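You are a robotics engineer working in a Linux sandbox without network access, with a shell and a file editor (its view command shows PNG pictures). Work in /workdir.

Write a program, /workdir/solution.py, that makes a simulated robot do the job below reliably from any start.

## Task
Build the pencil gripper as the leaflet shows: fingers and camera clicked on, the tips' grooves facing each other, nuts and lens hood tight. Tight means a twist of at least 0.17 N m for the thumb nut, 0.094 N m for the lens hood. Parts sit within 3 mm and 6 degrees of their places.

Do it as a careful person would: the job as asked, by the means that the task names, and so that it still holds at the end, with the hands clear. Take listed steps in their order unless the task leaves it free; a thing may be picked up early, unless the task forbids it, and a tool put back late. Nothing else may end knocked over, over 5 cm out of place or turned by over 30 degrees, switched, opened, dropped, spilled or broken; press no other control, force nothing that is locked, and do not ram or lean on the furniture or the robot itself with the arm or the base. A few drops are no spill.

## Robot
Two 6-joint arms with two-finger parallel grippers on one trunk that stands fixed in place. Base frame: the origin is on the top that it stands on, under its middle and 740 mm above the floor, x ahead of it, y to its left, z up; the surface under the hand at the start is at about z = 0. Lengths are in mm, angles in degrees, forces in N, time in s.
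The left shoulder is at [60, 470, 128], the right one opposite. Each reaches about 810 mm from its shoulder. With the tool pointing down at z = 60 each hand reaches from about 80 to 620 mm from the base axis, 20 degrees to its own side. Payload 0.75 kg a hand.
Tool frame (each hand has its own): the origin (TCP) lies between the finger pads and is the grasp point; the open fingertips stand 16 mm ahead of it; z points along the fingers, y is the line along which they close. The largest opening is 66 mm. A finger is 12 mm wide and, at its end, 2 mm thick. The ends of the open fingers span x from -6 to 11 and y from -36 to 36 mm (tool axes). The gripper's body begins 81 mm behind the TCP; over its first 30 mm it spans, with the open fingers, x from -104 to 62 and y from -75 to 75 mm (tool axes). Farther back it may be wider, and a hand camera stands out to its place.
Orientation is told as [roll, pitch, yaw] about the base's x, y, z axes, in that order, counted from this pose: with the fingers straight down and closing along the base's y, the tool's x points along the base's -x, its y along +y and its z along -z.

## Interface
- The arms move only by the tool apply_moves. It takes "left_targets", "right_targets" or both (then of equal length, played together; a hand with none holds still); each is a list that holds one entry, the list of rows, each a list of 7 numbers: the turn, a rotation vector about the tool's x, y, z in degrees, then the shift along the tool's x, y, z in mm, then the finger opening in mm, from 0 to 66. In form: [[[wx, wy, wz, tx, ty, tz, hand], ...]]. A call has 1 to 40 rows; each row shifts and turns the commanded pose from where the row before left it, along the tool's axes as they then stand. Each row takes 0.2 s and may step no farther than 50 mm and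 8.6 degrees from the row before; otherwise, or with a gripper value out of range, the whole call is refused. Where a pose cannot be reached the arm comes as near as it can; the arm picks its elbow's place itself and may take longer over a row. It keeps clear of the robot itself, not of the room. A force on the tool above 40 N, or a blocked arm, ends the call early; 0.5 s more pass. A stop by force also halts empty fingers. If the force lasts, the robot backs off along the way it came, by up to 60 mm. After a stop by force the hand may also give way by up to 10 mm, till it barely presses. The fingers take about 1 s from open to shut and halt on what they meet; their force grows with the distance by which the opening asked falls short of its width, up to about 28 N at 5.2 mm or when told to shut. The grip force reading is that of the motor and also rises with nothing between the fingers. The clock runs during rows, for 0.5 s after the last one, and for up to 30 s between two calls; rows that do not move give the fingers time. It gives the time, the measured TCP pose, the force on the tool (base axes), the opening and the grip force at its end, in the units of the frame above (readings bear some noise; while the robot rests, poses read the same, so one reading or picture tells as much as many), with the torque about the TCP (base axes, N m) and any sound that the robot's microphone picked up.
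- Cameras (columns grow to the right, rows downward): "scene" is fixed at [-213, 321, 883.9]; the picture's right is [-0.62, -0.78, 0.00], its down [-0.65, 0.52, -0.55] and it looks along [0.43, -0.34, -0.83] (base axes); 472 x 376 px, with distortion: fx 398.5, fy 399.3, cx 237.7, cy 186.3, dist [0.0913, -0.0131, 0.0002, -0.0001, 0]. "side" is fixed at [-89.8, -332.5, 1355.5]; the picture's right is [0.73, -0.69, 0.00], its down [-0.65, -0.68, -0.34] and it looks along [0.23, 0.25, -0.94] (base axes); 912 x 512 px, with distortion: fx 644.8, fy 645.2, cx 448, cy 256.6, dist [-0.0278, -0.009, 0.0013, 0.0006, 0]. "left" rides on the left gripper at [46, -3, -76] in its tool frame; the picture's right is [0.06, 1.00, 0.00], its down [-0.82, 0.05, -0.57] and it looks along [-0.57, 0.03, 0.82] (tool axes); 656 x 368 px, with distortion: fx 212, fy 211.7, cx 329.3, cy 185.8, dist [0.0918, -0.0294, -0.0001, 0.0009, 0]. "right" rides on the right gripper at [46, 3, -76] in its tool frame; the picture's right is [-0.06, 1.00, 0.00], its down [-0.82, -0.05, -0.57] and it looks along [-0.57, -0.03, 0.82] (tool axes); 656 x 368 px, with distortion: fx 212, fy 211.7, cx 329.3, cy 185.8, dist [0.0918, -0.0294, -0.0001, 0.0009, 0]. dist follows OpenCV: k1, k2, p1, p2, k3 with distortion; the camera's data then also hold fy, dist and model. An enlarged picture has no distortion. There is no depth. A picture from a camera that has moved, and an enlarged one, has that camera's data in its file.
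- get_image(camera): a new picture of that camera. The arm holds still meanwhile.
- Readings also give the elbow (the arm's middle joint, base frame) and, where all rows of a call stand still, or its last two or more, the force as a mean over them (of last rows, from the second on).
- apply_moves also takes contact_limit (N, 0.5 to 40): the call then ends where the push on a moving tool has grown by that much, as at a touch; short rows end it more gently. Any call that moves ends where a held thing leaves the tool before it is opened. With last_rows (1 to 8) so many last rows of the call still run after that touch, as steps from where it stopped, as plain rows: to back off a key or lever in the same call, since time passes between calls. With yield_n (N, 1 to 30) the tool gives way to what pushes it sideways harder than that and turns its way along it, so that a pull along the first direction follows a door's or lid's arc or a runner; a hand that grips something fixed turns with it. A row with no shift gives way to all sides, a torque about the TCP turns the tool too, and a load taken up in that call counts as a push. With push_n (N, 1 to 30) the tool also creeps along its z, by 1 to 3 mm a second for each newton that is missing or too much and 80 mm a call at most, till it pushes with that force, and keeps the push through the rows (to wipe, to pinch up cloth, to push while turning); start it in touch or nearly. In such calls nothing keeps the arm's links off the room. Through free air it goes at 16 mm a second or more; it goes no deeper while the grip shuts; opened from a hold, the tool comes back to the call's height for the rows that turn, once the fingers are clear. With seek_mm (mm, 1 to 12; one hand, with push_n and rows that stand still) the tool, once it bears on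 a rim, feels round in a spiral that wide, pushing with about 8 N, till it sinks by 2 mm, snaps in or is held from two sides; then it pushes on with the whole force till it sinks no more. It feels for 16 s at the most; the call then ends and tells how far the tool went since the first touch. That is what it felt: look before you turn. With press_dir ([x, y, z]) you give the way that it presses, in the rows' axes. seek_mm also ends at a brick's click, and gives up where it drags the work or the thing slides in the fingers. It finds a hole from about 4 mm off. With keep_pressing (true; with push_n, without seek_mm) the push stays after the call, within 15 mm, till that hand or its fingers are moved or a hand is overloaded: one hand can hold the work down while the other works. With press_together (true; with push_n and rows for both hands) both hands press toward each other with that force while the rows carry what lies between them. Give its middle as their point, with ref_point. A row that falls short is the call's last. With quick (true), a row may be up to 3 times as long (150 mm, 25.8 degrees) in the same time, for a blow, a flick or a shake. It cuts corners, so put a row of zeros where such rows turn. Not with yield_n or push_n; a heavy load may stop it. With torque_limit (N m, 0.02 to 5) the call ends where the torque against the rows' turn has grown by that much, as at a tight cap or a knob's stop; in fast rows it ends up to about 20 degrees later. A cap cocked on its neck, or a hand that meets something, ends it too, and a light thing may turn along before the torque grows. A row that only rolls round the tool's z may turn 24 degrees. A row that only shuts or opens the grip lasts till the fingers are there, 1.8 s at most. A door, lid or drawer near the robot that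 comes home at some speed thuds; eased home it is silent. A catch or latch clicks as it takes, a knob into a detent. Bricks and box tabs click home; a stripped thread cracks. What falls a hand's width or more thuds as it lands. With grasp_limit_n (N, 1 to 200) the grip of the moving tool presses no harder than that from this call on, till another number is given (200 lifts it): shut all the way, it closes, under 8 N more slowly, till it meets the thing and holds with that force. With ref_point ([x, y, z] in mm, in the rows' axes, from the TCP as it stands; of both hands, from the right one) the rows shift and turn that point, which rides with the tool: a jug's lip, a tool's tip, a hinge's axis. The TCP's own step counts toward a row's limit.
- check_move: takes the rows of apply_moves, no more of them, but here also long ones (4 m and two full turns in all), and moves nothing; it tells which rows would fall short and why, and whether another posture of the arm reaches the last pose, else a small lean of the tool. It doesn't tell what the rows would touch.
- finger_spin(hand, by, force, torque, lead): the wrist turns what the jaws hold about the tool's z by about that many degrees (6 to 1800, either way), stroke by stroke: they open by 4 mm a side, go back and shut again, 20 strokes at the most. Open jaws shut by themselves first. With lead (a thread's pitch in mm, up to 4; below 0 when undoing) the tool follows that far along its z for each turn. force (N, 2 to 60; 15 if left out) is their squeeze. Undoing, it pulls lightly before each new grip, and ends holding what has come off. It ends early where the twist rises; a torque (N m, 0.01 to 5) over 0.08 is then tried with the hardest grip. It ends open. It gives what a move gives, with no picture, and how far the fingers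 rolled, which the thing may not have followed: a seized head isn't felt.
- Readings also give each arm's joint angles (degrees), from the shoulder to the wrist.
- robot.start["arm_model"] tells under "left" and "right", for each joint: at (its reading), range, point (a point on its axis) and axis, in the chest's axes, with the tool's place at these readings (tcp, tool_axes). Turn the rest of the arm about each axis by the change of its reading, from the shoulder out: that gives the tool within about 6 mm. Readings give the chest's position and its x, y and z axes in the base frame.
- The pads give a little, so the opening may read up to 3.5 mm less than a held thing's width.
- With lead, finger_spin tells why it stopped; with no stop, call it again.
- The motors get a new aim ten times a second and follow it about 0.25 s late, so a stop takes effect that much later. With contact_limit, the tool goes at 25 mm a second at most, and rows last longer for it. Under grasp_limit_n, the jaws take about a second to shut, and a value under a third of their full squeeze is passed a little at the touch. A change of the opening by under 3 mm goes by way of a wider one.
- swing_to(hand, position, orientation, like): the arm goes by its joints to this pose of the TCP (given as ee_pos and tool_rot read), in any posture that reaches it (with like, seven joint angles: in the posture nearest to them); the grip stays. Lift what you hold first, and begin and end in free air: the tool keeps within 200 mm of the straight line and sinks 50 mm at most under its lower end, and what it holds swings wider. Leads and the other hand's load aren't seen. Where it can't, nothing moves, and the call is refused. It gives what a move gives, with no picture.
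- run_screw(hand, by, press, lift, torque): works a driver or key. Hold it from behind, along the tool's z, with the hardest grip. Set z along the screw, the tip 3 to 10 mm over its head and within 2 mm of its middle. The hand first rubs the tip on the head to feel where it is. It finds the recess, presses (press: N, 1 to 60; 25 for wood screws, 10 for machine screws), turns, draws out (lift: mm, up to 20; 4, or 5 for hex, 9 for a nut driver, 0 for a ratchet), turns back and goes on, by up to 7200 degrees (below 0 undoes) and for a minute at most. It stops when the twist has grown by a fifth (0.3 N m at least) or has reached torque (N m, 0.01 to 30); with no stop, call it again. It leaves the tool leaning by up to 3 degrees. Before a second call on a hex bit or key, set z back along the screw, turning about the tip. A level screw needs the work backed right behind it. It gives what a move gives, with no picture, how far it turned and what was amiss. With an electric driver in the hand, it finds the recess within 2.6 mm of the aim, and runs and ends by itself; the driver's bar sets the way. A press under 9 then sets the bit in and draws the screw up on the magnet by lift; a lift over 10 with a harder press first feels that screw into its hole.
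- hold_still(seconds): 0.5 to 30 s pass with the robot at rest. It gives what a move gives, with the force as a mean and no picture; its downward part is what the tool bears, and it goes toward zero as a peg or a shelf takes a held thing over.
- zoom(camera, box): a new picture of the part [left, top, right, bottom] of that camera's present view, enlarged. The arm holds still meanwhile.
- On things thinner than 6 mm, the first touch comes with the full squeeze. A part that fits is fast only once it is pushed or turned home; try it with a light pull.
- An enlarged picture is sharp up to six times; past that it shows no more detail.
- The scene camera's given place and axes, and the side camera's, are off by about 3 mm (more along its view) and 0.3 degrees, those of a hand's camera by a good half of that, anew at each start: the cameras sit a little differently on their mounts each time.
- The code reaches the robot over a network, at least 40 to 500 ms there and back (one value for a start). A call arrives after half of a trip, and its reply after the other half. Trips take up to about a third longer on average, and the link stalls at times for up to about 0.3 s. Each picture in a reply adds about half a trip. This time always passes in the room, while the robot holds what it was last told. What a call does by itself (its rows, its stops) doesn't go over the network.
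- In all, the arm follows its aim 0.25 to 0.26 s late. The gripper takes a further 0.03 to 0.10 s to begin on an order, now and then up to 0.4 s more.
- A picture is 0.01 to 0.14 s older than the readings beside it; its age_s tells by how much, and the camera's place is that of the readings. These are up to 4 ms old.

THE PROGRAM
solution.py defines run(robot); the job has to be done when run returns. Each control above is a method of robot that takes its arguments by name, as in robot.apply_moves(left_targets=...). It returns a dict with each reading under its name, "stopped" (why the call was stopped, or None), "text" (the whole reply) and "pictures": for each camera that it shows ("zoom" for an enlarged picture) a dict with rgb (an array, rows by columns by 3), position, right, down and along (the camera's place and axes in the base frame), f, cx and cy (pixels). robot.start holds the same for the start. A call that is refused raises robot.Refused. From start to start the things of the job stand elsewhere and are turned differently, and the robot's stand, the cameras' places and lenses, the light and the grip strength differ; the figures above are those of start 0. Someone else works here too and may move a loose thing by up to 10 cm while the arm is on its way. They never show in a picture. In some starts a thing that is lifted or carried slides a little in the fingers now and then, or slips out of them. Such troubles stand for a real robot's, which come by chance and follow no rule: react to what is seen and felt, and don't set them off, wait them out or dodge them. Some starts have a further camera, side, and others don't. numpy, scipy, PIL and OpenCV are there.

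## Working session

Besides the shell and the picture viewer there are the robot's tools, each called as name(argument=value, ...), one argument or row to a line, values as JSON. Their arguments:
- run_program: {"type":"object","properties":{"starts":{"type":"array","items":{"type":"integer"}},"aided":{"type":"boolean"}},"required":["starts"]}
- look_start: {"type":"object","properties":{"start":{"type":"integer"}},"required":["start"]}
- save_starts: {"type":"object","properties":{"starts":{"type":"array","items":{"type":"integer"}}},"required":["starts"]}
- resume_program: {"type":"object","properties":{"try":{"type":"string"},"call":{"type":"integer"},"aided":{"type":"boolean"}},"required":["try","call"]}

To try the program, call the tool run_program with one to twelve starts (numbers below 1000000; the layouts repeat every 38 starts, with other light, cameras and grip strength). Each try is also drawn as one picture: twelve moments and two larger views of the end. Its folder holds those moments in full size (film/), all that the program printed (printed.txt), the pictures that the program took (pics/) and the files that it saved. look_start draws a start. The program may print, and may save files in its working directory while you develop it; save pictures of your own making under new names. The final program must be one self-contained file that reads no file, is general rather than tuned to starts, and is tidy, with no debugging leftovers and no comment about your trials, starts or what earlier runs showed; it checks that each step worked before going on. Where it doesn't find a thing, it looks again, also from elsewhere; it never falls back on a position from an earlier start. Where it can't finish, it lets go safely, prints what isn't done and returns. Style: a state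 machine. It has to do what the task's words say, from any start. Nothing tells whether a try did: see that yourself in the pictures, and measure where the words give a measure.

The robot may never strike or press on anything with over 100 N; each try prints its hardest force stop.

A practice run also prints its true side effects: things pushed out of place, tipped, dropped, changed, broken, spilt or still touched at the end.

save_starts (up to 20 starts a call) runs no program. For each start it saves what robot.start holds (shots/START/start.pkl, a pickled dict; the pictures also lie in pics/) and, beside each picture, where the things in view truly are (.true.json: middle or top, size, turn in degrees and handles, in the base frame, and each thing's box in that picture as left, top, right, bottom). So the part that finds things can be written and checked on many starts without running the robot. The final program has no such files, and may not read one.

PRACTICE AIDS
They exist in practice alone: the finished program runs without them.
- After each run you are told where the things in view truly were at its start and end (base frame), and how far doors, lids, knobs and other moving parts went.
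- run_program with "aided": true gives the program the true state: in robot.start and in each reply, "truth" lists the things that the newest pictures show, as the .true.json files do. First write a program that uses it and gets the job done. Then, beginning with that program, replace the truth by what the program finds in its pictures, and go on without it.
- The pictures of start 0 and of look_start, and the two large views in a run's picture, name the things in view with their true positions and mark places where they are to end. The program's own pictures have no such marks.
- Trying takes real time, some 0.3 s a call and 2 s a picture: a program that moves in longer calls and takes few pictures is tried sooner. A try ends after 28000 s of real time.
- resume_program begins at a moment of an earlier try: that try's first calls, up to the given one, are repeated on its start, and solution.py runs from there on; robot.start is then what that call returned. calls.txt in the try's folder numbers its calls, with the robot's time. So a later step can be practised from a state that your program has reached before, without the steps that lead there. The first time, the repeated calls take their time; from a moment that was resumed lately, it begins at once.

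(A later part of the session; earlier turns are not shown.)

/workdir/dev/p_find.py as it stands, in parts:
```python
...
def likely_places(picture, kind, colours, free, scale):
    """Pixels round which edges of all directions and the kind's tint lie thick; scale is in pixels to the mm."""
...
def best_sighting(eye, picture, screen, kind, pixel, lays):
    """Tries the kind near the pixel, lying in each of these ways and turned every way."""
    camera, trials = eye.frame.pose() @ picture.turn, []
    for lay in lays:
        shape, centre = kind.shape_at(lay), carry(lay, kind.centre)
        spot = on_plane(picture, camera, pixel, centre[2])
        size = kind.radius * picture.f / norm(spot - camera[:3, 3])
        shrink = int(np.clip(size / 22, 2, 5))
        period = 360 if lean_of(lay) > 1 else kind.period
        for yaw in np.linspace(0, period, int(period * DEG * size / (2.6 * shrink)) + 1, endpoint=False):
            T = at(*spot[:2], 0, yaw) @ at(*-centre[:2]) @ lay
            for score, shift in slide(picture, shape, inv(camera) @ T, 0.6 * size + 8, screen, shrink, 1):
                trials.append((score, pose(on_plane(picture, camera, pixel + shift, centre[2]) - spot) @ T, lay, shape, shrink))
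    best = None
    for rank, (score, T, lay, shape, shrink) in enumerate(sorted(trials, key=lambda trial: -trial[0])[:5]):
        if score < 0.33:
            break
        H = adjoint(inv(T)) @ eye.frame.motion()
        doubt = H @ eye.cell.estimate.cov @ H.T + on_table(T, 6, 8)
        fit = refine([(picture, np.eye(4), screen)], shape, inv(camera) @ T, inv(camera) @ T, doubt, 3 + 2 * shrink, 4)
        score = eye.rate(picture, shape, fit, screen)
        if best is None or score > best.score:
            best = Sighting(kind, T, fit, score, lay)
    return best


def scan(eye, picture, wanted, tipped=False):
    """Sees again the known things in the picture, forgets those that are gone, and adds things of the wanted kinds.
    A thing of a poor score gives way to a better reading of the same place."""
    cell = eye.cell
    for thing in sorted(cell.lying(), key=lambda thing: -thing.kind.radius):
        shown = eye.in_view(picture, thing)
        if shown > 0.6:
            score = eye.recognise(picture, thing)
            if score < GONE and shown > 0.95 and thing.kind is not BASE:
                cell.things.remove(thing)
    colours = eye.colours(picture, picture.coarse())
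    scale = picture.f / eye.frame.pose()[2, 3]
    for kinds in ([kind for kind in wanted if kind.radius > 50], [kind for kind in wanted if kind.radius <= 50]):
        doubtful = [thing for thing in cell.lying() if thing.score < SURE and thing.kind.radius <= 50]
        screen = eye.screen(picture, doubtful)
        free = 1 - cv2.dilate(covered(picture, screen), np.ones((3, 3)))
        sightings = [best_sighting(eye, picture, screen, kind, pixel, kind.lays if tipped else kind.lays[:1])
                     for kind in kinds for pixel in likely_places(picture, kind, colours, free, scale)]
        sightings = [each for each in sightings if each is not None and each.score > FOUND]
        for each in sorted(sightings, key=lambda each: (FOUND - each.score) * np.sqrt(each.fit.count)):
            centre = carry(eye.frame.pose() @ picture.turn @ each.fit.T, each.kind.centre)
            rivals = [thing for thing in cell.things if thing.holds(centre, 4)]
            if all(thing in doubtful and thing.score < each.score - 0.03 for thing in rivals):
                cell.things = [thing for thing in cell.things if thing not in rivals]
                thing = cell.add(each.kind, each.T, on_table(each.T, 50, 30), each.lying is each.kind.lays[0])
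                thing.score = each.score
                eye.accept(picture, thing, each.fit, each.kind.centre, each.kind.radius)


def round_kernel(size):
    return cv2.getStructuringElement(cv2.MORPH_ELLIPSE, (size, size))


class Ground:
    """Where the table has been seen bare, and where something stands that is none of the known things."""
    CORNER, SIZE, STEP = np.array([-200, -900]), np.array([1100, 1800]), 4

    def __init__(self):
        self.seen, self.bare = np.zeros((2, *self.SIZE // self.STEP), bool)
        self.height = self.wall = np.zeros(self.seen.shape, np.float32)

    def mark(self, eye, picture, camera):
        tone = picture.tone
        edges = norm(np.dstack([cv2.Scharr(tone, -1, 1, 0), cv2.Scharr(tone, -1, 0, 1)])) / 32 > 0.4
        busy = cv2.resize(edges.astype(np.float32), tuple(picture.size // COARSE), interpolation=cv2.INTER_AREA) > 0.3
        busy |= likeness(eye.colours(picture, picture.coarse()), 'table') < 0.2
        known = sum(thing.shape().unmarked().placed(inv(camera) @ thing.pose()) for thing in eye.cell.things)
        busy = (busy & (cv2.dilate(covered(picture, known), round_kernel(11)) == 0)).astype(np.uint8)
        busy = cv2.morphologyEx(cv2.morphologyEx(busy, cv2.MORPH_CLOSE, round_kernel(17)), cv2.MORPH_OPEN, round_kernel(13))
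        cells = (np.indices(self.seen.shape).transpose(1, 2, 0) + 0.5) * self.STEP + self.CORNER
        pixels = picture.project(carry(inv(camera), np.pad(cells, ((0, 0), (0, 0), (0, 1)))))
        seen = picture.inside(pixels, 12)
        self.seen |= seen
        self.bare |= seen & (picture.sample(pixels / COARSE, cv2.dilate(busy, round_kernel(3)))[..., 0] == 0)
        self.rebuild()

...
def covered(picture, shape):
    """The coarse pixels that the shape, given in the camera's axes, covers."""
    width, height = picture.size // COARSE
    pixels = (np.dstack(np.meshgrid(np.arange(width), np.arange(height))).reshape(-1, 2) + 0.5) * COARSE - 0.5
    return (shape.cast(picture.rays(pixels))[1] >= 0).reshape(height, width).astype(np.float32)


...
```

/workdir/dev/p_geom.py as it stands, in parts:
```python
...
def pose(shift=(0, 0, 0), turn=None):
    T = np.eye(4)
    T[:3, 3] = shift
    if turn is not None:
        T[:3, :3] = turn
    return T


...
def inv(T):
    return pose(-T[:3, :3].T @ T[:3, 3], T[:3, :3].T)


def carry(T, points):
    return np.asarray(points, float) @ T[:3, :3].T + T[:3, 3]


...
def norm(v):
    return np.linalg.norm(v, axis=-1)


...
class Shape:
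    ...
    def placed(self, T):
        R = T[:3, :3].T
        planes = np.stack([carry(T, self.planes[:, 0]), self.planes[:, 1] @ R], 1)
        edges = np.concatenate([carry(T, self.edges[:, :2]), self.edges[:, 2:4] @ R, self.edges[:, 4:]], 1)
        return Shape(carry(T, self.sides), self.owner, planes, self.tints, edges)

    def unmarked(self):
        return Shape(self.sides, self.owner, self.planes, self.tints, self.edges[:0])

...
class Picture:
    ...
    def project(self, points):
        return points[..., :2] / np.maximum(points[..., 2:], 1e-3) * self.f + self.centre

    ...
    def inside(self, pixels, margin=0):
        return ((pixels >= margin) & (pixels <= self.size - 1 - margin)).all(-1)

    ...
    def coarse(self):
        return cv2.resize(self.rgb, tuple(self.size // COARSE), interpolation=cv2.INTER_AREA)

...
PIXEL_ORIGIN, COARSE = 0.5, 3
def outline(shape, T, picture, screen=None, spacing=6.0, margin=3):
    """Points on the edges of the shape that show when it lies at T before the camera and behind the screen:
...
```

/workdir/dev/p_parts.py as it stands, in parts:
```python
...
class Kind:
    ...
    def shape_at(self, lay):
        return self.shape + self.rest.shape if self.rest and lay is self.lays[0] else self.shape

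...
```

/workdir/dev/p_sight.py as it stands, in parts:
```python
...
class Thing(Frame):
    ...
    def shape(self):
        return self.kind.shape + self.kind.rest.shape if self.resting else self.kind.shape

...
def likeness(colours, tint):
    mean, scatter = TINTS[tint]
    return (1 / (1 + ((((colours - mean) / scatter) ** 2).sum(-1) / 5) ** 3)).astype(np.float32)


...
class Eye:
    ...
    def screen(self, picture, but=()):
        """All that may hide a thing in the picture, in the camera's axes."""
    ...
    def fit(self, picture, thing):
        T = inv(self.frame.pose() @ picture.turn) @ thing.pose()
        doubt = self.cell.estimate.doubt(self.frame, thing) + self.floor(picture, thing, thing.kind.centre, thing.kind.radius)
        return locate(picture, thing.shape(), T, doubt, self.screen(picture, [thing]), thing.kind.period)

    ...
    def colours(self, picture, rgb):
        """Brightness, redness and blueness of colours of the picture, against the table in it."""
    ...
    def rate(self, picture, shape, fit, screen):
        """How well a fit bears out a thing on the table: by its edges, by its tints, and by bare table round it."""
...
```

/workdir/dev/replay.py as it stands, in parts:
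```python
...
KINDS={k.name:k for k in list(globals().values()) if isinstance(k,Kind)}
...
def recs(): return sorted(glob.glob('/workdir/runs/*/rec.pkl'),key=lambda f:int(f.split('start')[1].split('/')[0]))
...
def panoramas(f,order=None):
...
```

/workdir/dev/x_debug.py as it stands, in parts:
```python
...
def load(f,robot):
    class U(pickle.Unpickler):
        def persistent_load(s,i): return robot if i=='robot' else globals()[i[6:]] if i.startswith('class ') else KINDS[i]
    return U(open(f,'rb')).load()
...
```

View /tmp/v.png

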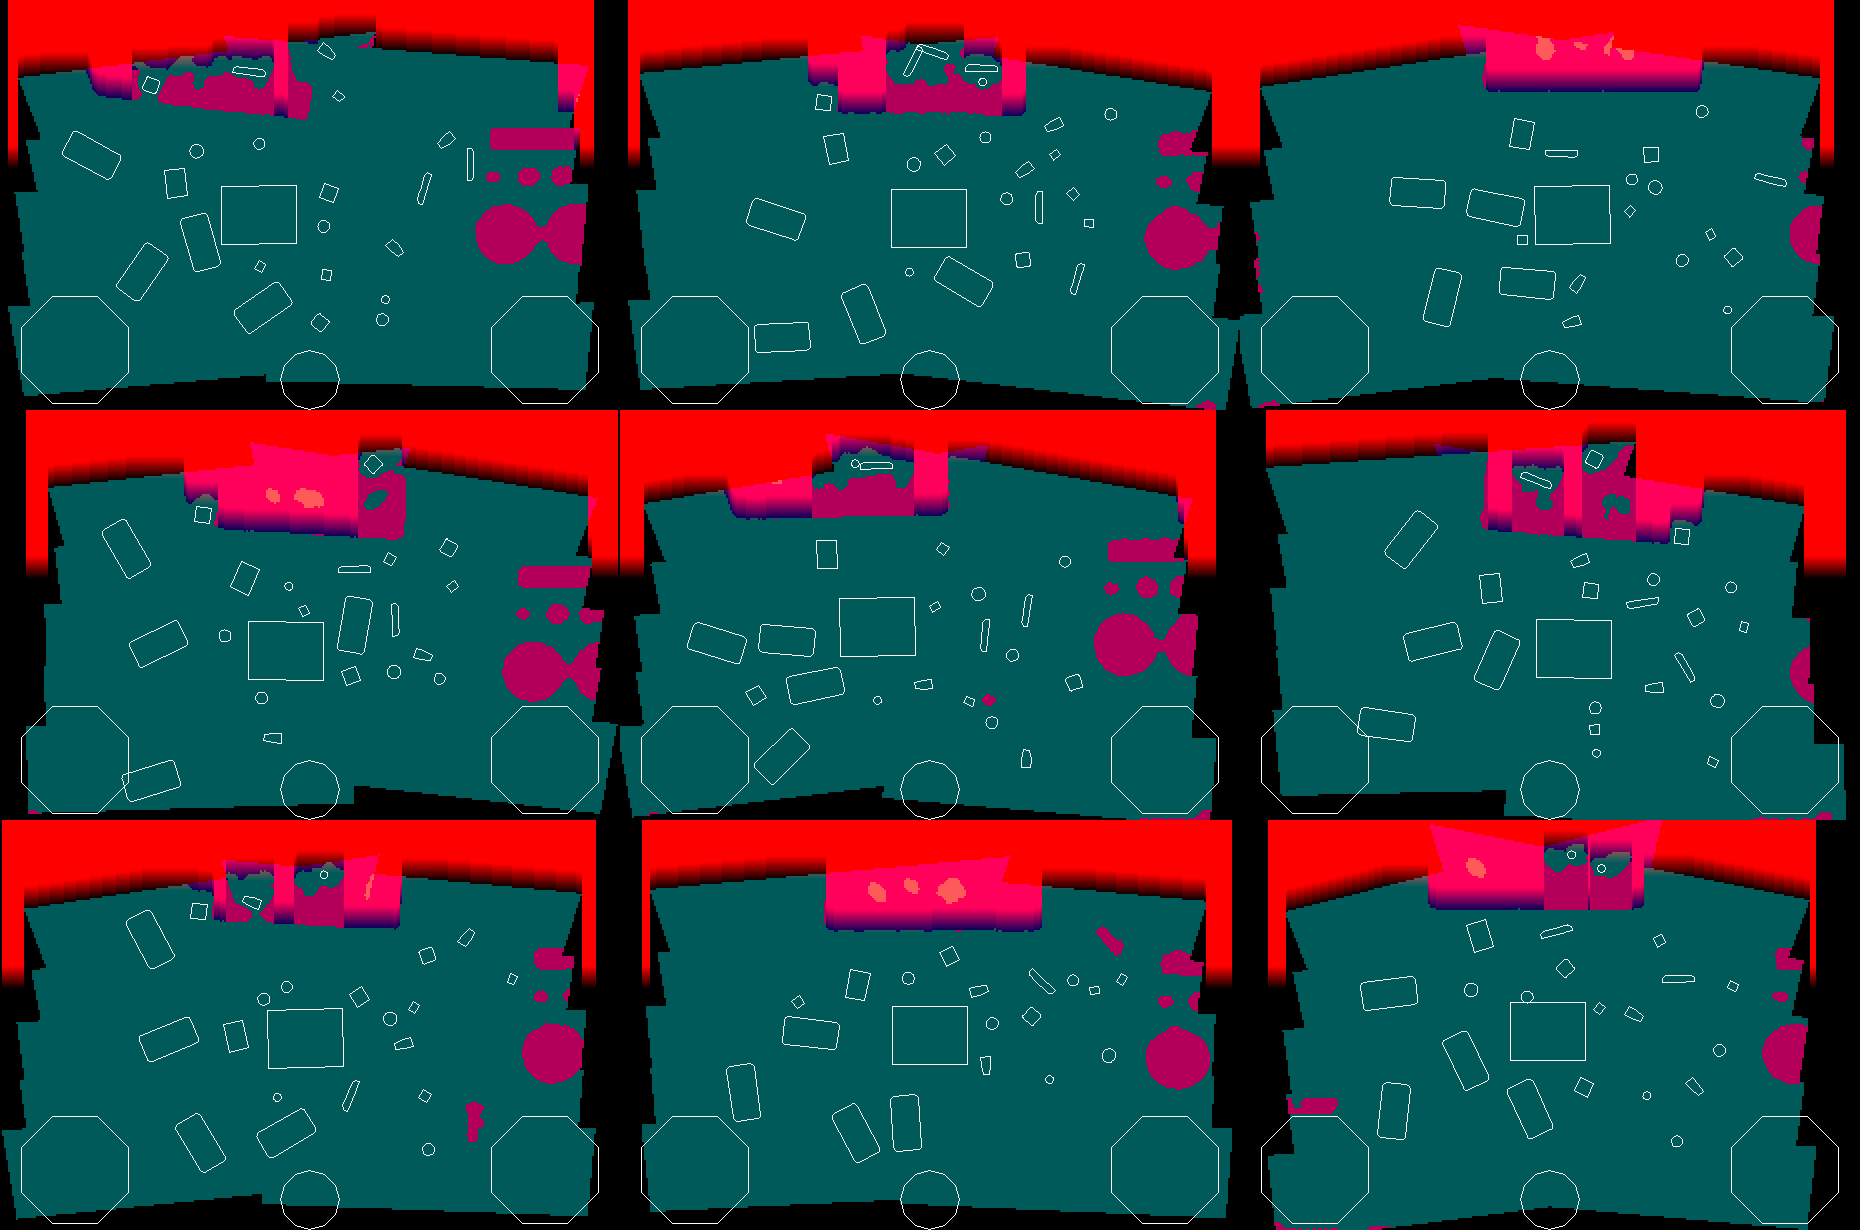

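```bash
cd /workdir/dev; python - <<'E'
s=open('p_find.py').read()
old=s[s.index("        tone = picture.tone\n"):s.index("        cells = (np.indices")]
s=s.replace(old,'''        busy = clutter(eye, picture, sum(thing.shape().unmarked().placed(inv(camera) @ thing.pose()) for thing in eye.cell.things))
''')
s=s.replace('''class Ground:''','''def clutter(eye, picture, known):
    """The coarse pixels that show neither bare table, nor a mere line on it, nor the known shape."""
    edges = norm(np.dstack([cv2.Scharr(picture.tone, -1, 1, 0), cv2.Scharr(picture.tone, -1, 0, 1)])) / 32 > 0.4
    busy = cv2.resize(edges.astype(np.float32), tuple(picture.size // COARSE), interpolation=cv2.INTER_AREA) > 0.3
    busy |= likeness(eye.colours(picture, picture.coarse()), 'table') < 0.2
    busy = (busy & (cv2.dilate(covered(picture, known), round_kernel(11)) == 0)).astype(np.uint8)
    return cv2.morphologyEx(cv2.morphologyEx(busy, cv2.MORPH_CLOSE, round_kernel(17)), cv2.MORPH_OPEN, round_kernel(13))


def too_broad(busy):
    """The clutter that is too broad to be a small part, as a printed card is."""
    core = (cv2.blur(busy.astype(np.float32), (61, 31)) > 0.8).astype(np.uint8)
    return cv2.dilate(core, np.ones((35, 65))) * cv2.morphologyEx(busy, cv2.MORPH_CLOSE, round_kernel(31))


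class Ground:''')
s=s.replace('''        free = 1 - cv2.dilate(covered(picture, screen), np.ones((3, 3)))
''','''        free = 1 - cv2.dilate(covered(picture, screen), np.ones((3, 3)))
        if small:
            free *= 1 - too_broad(clutter(eye, picture, screen))
''')
s=s.replace('''    for kinds in ([kind for kind in wanted if kind.radius > 50], [kind for kind in wanted if kind.radius <= 50]):
''','''    for small in (False, True):
        kinds = [kind for kind in wanted if (kind.radius <= 50) == small]
''')
open('p_find.py','w').write(s)
E
cat > tmiss.py <<'E'
from replay import *
import p_find
S,name,x,y=int(sys.argv[1]),sys.argv[2],float(sys.argv[3]),float(sys.argv[4]);k=[v for n,v in KINDS.items() if name in n][0]
f=[f for f in recs() if f'start{S}/' in f][0];ims=[]
for job,n,a,p in panoramas(f):
    cam=a.eye.frame.pose()@p.turn;px=p.project(carry(inv(cam),[x,y,10]))
    if not p.inside(px,-10): continue
    sc=a.eye.screen(p);col=a.eye.colours(p,p.coarse());free=1-cv2.dilate(covered(p,sc),np.ones((3,3)))
    L=likely_places(p,k,col,free,p.f/cam[2,3]);print(n,px,L.round().tolist())
    im=(255*(p.rgb/255.)**.7).astype(np.uint8)
    for q in L:
        if norm(q-px)<90:
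            b=best_sighting(a.eye,p,sc,k,q,k.lays[:1]);cv2.circle(im,tuple(q.astype(int)),2,(255,0,0))
            if b:
                a.eye.rate(p,k.shape_at(b.lying),b.fit,sc);print('  ',q,b.score,np.array(a.eye.parts))
                for u,v in p.project(carry(b.fit.T,outline(k.shape,b.fit.T,p,None,3)[0])).round().astype(int): im[v,u]=(0,255,255)
    u=int(np.clip(px[0]-130,0,1060));ims.append(im[:,u:u+260])
cv2.imwrite(sys.argv[5],cv2.resize(np.hstack(ims),None,fx=1.6,fy=1.6,interpolation=2)[...,::-1])
E
export OMP_NUM_THREADS=1 OPENBLAS_NUM_THREADS=1; python tmiss.py 7 'toothed' 134 -331 /tmp/a.png;python tmiss.py 8 toothed 519 -355 /tmp/b.png; python -c "
import cv2,numpy as np
cv2.imwrite('/tmp/v.png',np.hstack([cv2.imread('/tmp/a.png'),cv2.imread('/tmp/b.png')]))"
```

```text
8 [438.91  97.03] [[433.0, 142.0], [913.0, 271.0], [637.0, 223.0], [1108.0, 79.0], [1210.0, 199.0], [952.0, 172.0]]
   [433. 142.] 0.3176037838268177 [0.32 0.87 0.88 1.  ]
9 [462.35 339.18] [[1258.0, 265.0], [1105.0, 301.0], [616.0, 253.0], [454.0, 304.0], [1114.0, 211.0], [973.0, 58.0]]
   [454. 304.] 0.48252722562320277 [0.71 0.93 0.99 0.64]
5 [391.93 168.2 ] [[1060.0, 82.0], [736.0, 220.0], [862.0, 289.0], [964.0, 229.0], [1066.0, 274.0], [1219.0, 199.0]]
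```

View /tmp/v.png

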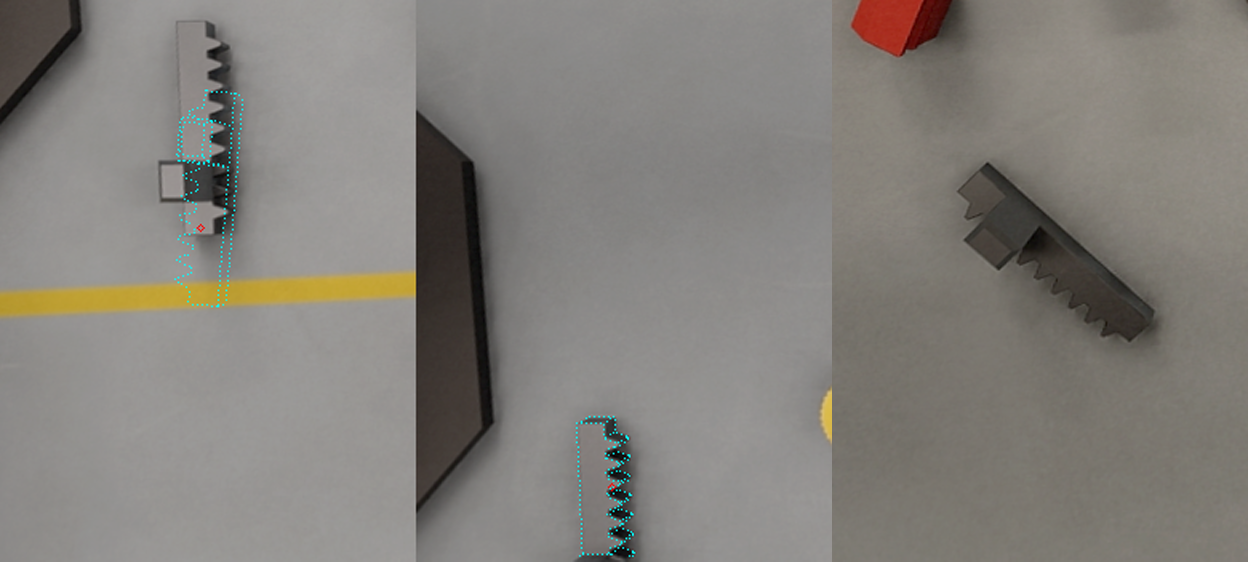

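```bash
cd /workdir/dev; sed -i 's/0.6 \* size + 8, screen/0.8 * size + 8, screen/' p_find.py; export OMP_NUM_THREADS=1 OPENBLAS_NUM_THREADS=1; (python -m cProfile -o /tmp/prof tfind.py 1 2 3 4 5 > /tmp/a.txt 2>&1 &  python tfind.py 6 7 8 9 10 > /tmp/b.txt 2>&1; wait); cat /tmp/a.txt /tmp/b.txt; python -c "
import pstats;pstats.Stats('/tmp/prof').sort_stats('cumtime').print_stats(28)" | tail -32 | cut -c1-130
```

```text
1 75s worst 0.51 err 6.0 base 0.80 [323. 102.] -89.5; finger 0.76; camera 0.85; hood 0.95
2 61s worst 0.66 err 4.9 base 0.86 [317.   1.] -90.2; finger 0.75; camera 0.79; hood 0.92
3 70s worst 0.65 err 8.3 base 0.83 [318. -51.] -89.9; finger 0.75; camera 0.83; hood 0.86
4 78s worst 0.64 err 6.8 base 0.75 [269.  46.] -90.6; finger 0.81; camera 0.76; hood 0.91; EXTRA motor [543. 211.] 0.51 [0.51 0.81 0.8  1.  ]
5 71s worst 0.48 err 9.0 base 0.76 [317. 105.] -89.4; finger 0.75; camera 0.78; hood 0.89
6 57s worst 0.69 err 8.9 base 0.83 [274. -48.] -90.6; finger 0.79; camera 0.92; hood 0.85; EXTRA motor [ 508. -264.] 0.55 [0.6  0.71 0.69 1.  ]; EXTRA toothed jaw [ 525. -293.] 0.45 [0.45 0.89 0.87 1.  ]
7 59s worst 0.66 err 4.0 base 0.85 [322.   1.] -89.8; finger 0.70; camera 0.79; hood 0.94
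8 57s worst 0.72 err 4.5 base 0.88 [321.   0.] -90.5; finger 0.78; camera 0.83; hood 0.93
9 63s worst 0.55 err 12.6 base 0.82 [330.   2.] -89.9; finger 0.73; camera 0.73; hood 0.92; EXTRA toothed jaw [590. 196.] 0.47 [0.47 0.83 0.81 1.  ]
10 67s worst 0.67 err 9.2 base 0.88 [316. -53.] -90.7; finger 0.78; camera 0.85; hood 0.95

   ncalls  tottime  percall  cumtime  percall filename:lineno(function)
    386/1    0.004    0.000  358.867  358.867 {built-in method builtins.exec}
        1    0.021    0.021  358.867  358.867 tfind.py:1(<module>)
       50    0.088    0.002  340.738    6.815 /workdir/dev/p_find.py:56(scan)
     2766    2.559    0.001  316.820    0.115 /workdir/dev/p_find.py:30(best_sighting)
    75984   59.482    0.001  232.603    0.003 /workdir/dev/p_geom.py:358(slide)
    93357   16.899    0.000  147.215    0.002 /workdir/dev/p_geom.py:260(outline)
   197082   61.104    0.000  109.359    0.001 /workdir/dev/p_geom.py:142(cast)
     5530    5.357    0.001   64.427    0.012 /workdir/dev/p_geom.py:327(refine)
  2024937   23.632    0.000   23.632    0.000 {method 'reduce' of 'numpy.ufunc' objects}
    16546    6.037    0.000   15.836    0.001 /workdir/dev/p_geom.py:305(edges_across)
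     5425    0.044    0.000   12.180    0.002 tfind.py:6(rate)
     5425    0.678    0.000   12.129    0.002 /workdir/dev/p_sight.py:187(rate)
   102938    3.151    0.000   10.942    0.000 /workdir/dev/p_geom.py:130(placed)
  1116547    0.807    0.000   10.846    0.000 {method 'sum' of 'numpy.ndarray' objects}
       55    0.019    0.000    9.826    0.179 /workdir/dev/replay.py:19(panoramas)
      755    0.875    0.001    9.211    0.012 /workdir/dev/p_find.py:5(likely_places)
       50    2.337    0.047    8.747    0.175 /workdir/dev/p_sight.py:121(panorama)
   620044    8.546    0.000    8.728    0.000 /workdir/dev/p_geom.py:37(carry)
      200    0.077    0.000    8.582    0.043 /workdir/dev/p_find.py:136(covered)
   488179    0.850    0.000    8.541    0.000 /workdir/dev/p_geom.py:68(norm)
```

```bash
cd /workdir/dev
python - <<'E'
import pickle,numpy as np
L=[]
for s in range(38):
    d=pickle.load(open(f'../shots/{s}/start.pkl','rb'));L.append(np.r_[d['left_ee_pos'],d['right_ee_pos'],d['left_tool_rot'],d['right_tool_rot']])
L=np.array(L);np.set_printoptions(suppress=True,precision=0,linewidth=200);print(L.min(0),L.max(0),sep='\n');print(sorted((L[:,1]-L[:,4]).round()))
print([k for k in d])
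E
grep -n -i "heard" ../runs/021_start76/trace.txt | cut -c1-260; tail -40 ../runs/021_start76/printed.txt | cut -c1-220; cat tr.py fake.py
```

```text
[ 270.   17.  242.  271. -470.  250.    0.    0.   -0.   -1.    0.   -0.]
[397. 470. 322. 394. -23. 326.   2.   1.   0.  -0.   1.   0.]
[np.float64(205.0), np.float64(221.0), np.float64(222.0), np.float64(236.0), np.float64(236.0), np.float64(239.0), np.float64(242.0), np.float64(250.0), np.float64(250.0), np.float64(255.0), np.float64(256.0), np.float64(262.0), np.float64(263.0), np.float64(264.0), np.float64(267.0), np.float64(278.0), np.float64(279.0), np.float64(287.0), np.float64(289.0), np.float64(292.0), np.float64(306.0), np.float64(312.0), np.float64(314.0), np.float64(322.0), np.float64(322.0), np.float64(326.0), np.float64(329.0), np.float64(345.0), np.float64(354.0), np.float64(375.0), np.float64(399.0), np.float64(413.0), np.float64(699.0), np.float64(709.0), np.float64(738.0), np.float64(777.0), np.float64(845.0), np.float64(888.0)]
['stopped', 'text', 't', 'left_ee_pos', 'left_tool_rot', 'left_contact_force', 'left_wrist_torque', 'left_gripper_width', 'left_grasp_force', 'left_joint angles', 'left_elbow', 'right_ee_pos', 'right_tool_rot', 'right_contact_force', 'right_wrist_torque', 'right_gripper_width', 'right_grasp_force', 'right_joint angles', 'right_elbow', 'chest position', 'chest axes', 'pictures', 'arm_model']
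34:[446]      apply r 6 [274.  -35.1 127.4] lag [ 0.19  0.85 -0.16  0.04 -0.12 -0.19] F [ 1.5  2.8 18.6] h 87.4 Mz -0.07 w 7.0 g 24.8  heard: snap
93:[480]      apply r 6 [267.5 -66.2 128.2] lag [ 0.09  0.35  0.84  0.12 -0.92  0.26] F [ 2.   2.5 16.9] h 87.0 Mz -0.02 w 7.0 g 24.7  heard: snap
342:[625]      apply r 6 [318.5 -49.6  96. ] lag [-0.06 -1.75  0.18 -0.11 -0.74 -0.13] F [4.8 7.7 4.7] h 69.0 Mz 0.01 w 26.9 g 24.7  heard: snap
# tr.py RUN [from] [to] [-v] : compact view of a trace
import sys,glob,re
v='-v' in sys.argv;a=[x for x in sys.argv[1:] if x!='-v']
d=glob.glob(f'/workdir/runs/{a[0]}')[0];lo=int(a[1]) if len(a)>1 else 0;hi=int(a[2]) if len(a)>2 else 1e9
st=''
for l in open(d+'/trace.txt'):
    m=re.match(r'\[(\d+)\]\s*(.*)',l)
    if not m: continue
    n,t=int(m[1]),re.sub(r' +',' ',m[2]).replace('[ ','[').replace(' ]',']')
    if t.startswith('=='): st=t.split()[1]
    if not lo<=n<=hi: continue
    if t.startswith(('apply','swing','finge','hold_')):
        extra=re.search(r' g [-\d.]+ (.*)',t);extra=extra[1].strip() if extra else ''
        if not v:
            if st not in('insert','wiggle','press','tighten','screw') and not extra: continue
            t=re.sub(r'lag \[.*?\] ','',t);t=re.sub(r' Mz [-\d.]+','',t) if st not in('tighten','screw') else t;t=t.replace('apply ','')
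    elif not v and (t.startswith('calib') or t.startswith('fit') and float(re.search(r' q ([\d.]+)',t)[1])>.6 or t.startswith('==') and st not in('insert','wiggle','recover','align','set_down')): continue
    print(n,t[:420])
# crude stand-in robot, to catch slips of the pen before a real try
import sys,pickle,os,runpy;sys.path.insert(0,'/workdir/dev')
from p_arm import *
class Fake:
    class Refused(Exception): pass
    def __init__(s):
        s.start=pickle.load(open('/workdir/shots/0/start.pkl','rb'));s.r={k:v for k,v in s.start.items() if k!='pictures'};s.r['stopped']=None;s.r['text']=''
        s.T={a:at(60,-470*g,128.2)@linkage(g,np.delete(s.r[a+'_joint angles'],2))[0] for a,g in(('left',-1),('right',1))}
    def out(s):
        for a,g in(('left',-1),('right',1)):
            q=solve_joints(g,inv(at(60,-470*g,128.2))@s.T[a]);q=q-JOINT_LAG.mean(0);T=at(60,-470*g,128.2)@linkage(g,q)[0]
            s.r[a+'_joint angles']=np.insert(q,2,0);s.r[a+'_ee_pos']=T[:3,3];s.r[a+'_tool_rot']=Rotation.from_matrix((T@DOWN)[:3,:3]).as_euler('xyz',degrees=True);s.r[a+'_mean force']=[0,0,0]
        return dict(s.r)
    def apply_moves(s,**k):
        for a in s.T:
            for row in k.get(a+'_targets',[[]])[0]:
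                assert norm(np.array(row[:3]))<8.6 and norm(np.array(row[3:6]))<50
                s.T[a]=twisted(s.T[a],np.r_[row[3:6],np.array(row[:3])*DEG]);s.r[a+'_gripper_width']=row[6]
        return s.out()
    def swing_to(s,**k): return s.out()
    finger_spin=hold_still=swing_to
    def pic(s,c):
        p=dict(s.start['pictures'][c])
        if c in s.T:
            T0=pose(s.start[c+'_ee_pos'],Rotation.from_euler('xyz',s.start[c+'_tool_rot'],degrees=True).as_matrix())@DOWN;D=(s.T[c]@inv(T0))[:3,:3]
            for k in('right','down','along'): p[k]=D@p[k]
        return p
    def get_image(s,camera): return {'pictures':{camera:s.pic(camera)}}
    def zoom(s,camera,box): return {'pictures':{'zoom':s.pic(camera)}}
os.chdir('/tmp/fake');runpy.run_path('/workdir/solution.py')['run'](Fake());print('ran')
```

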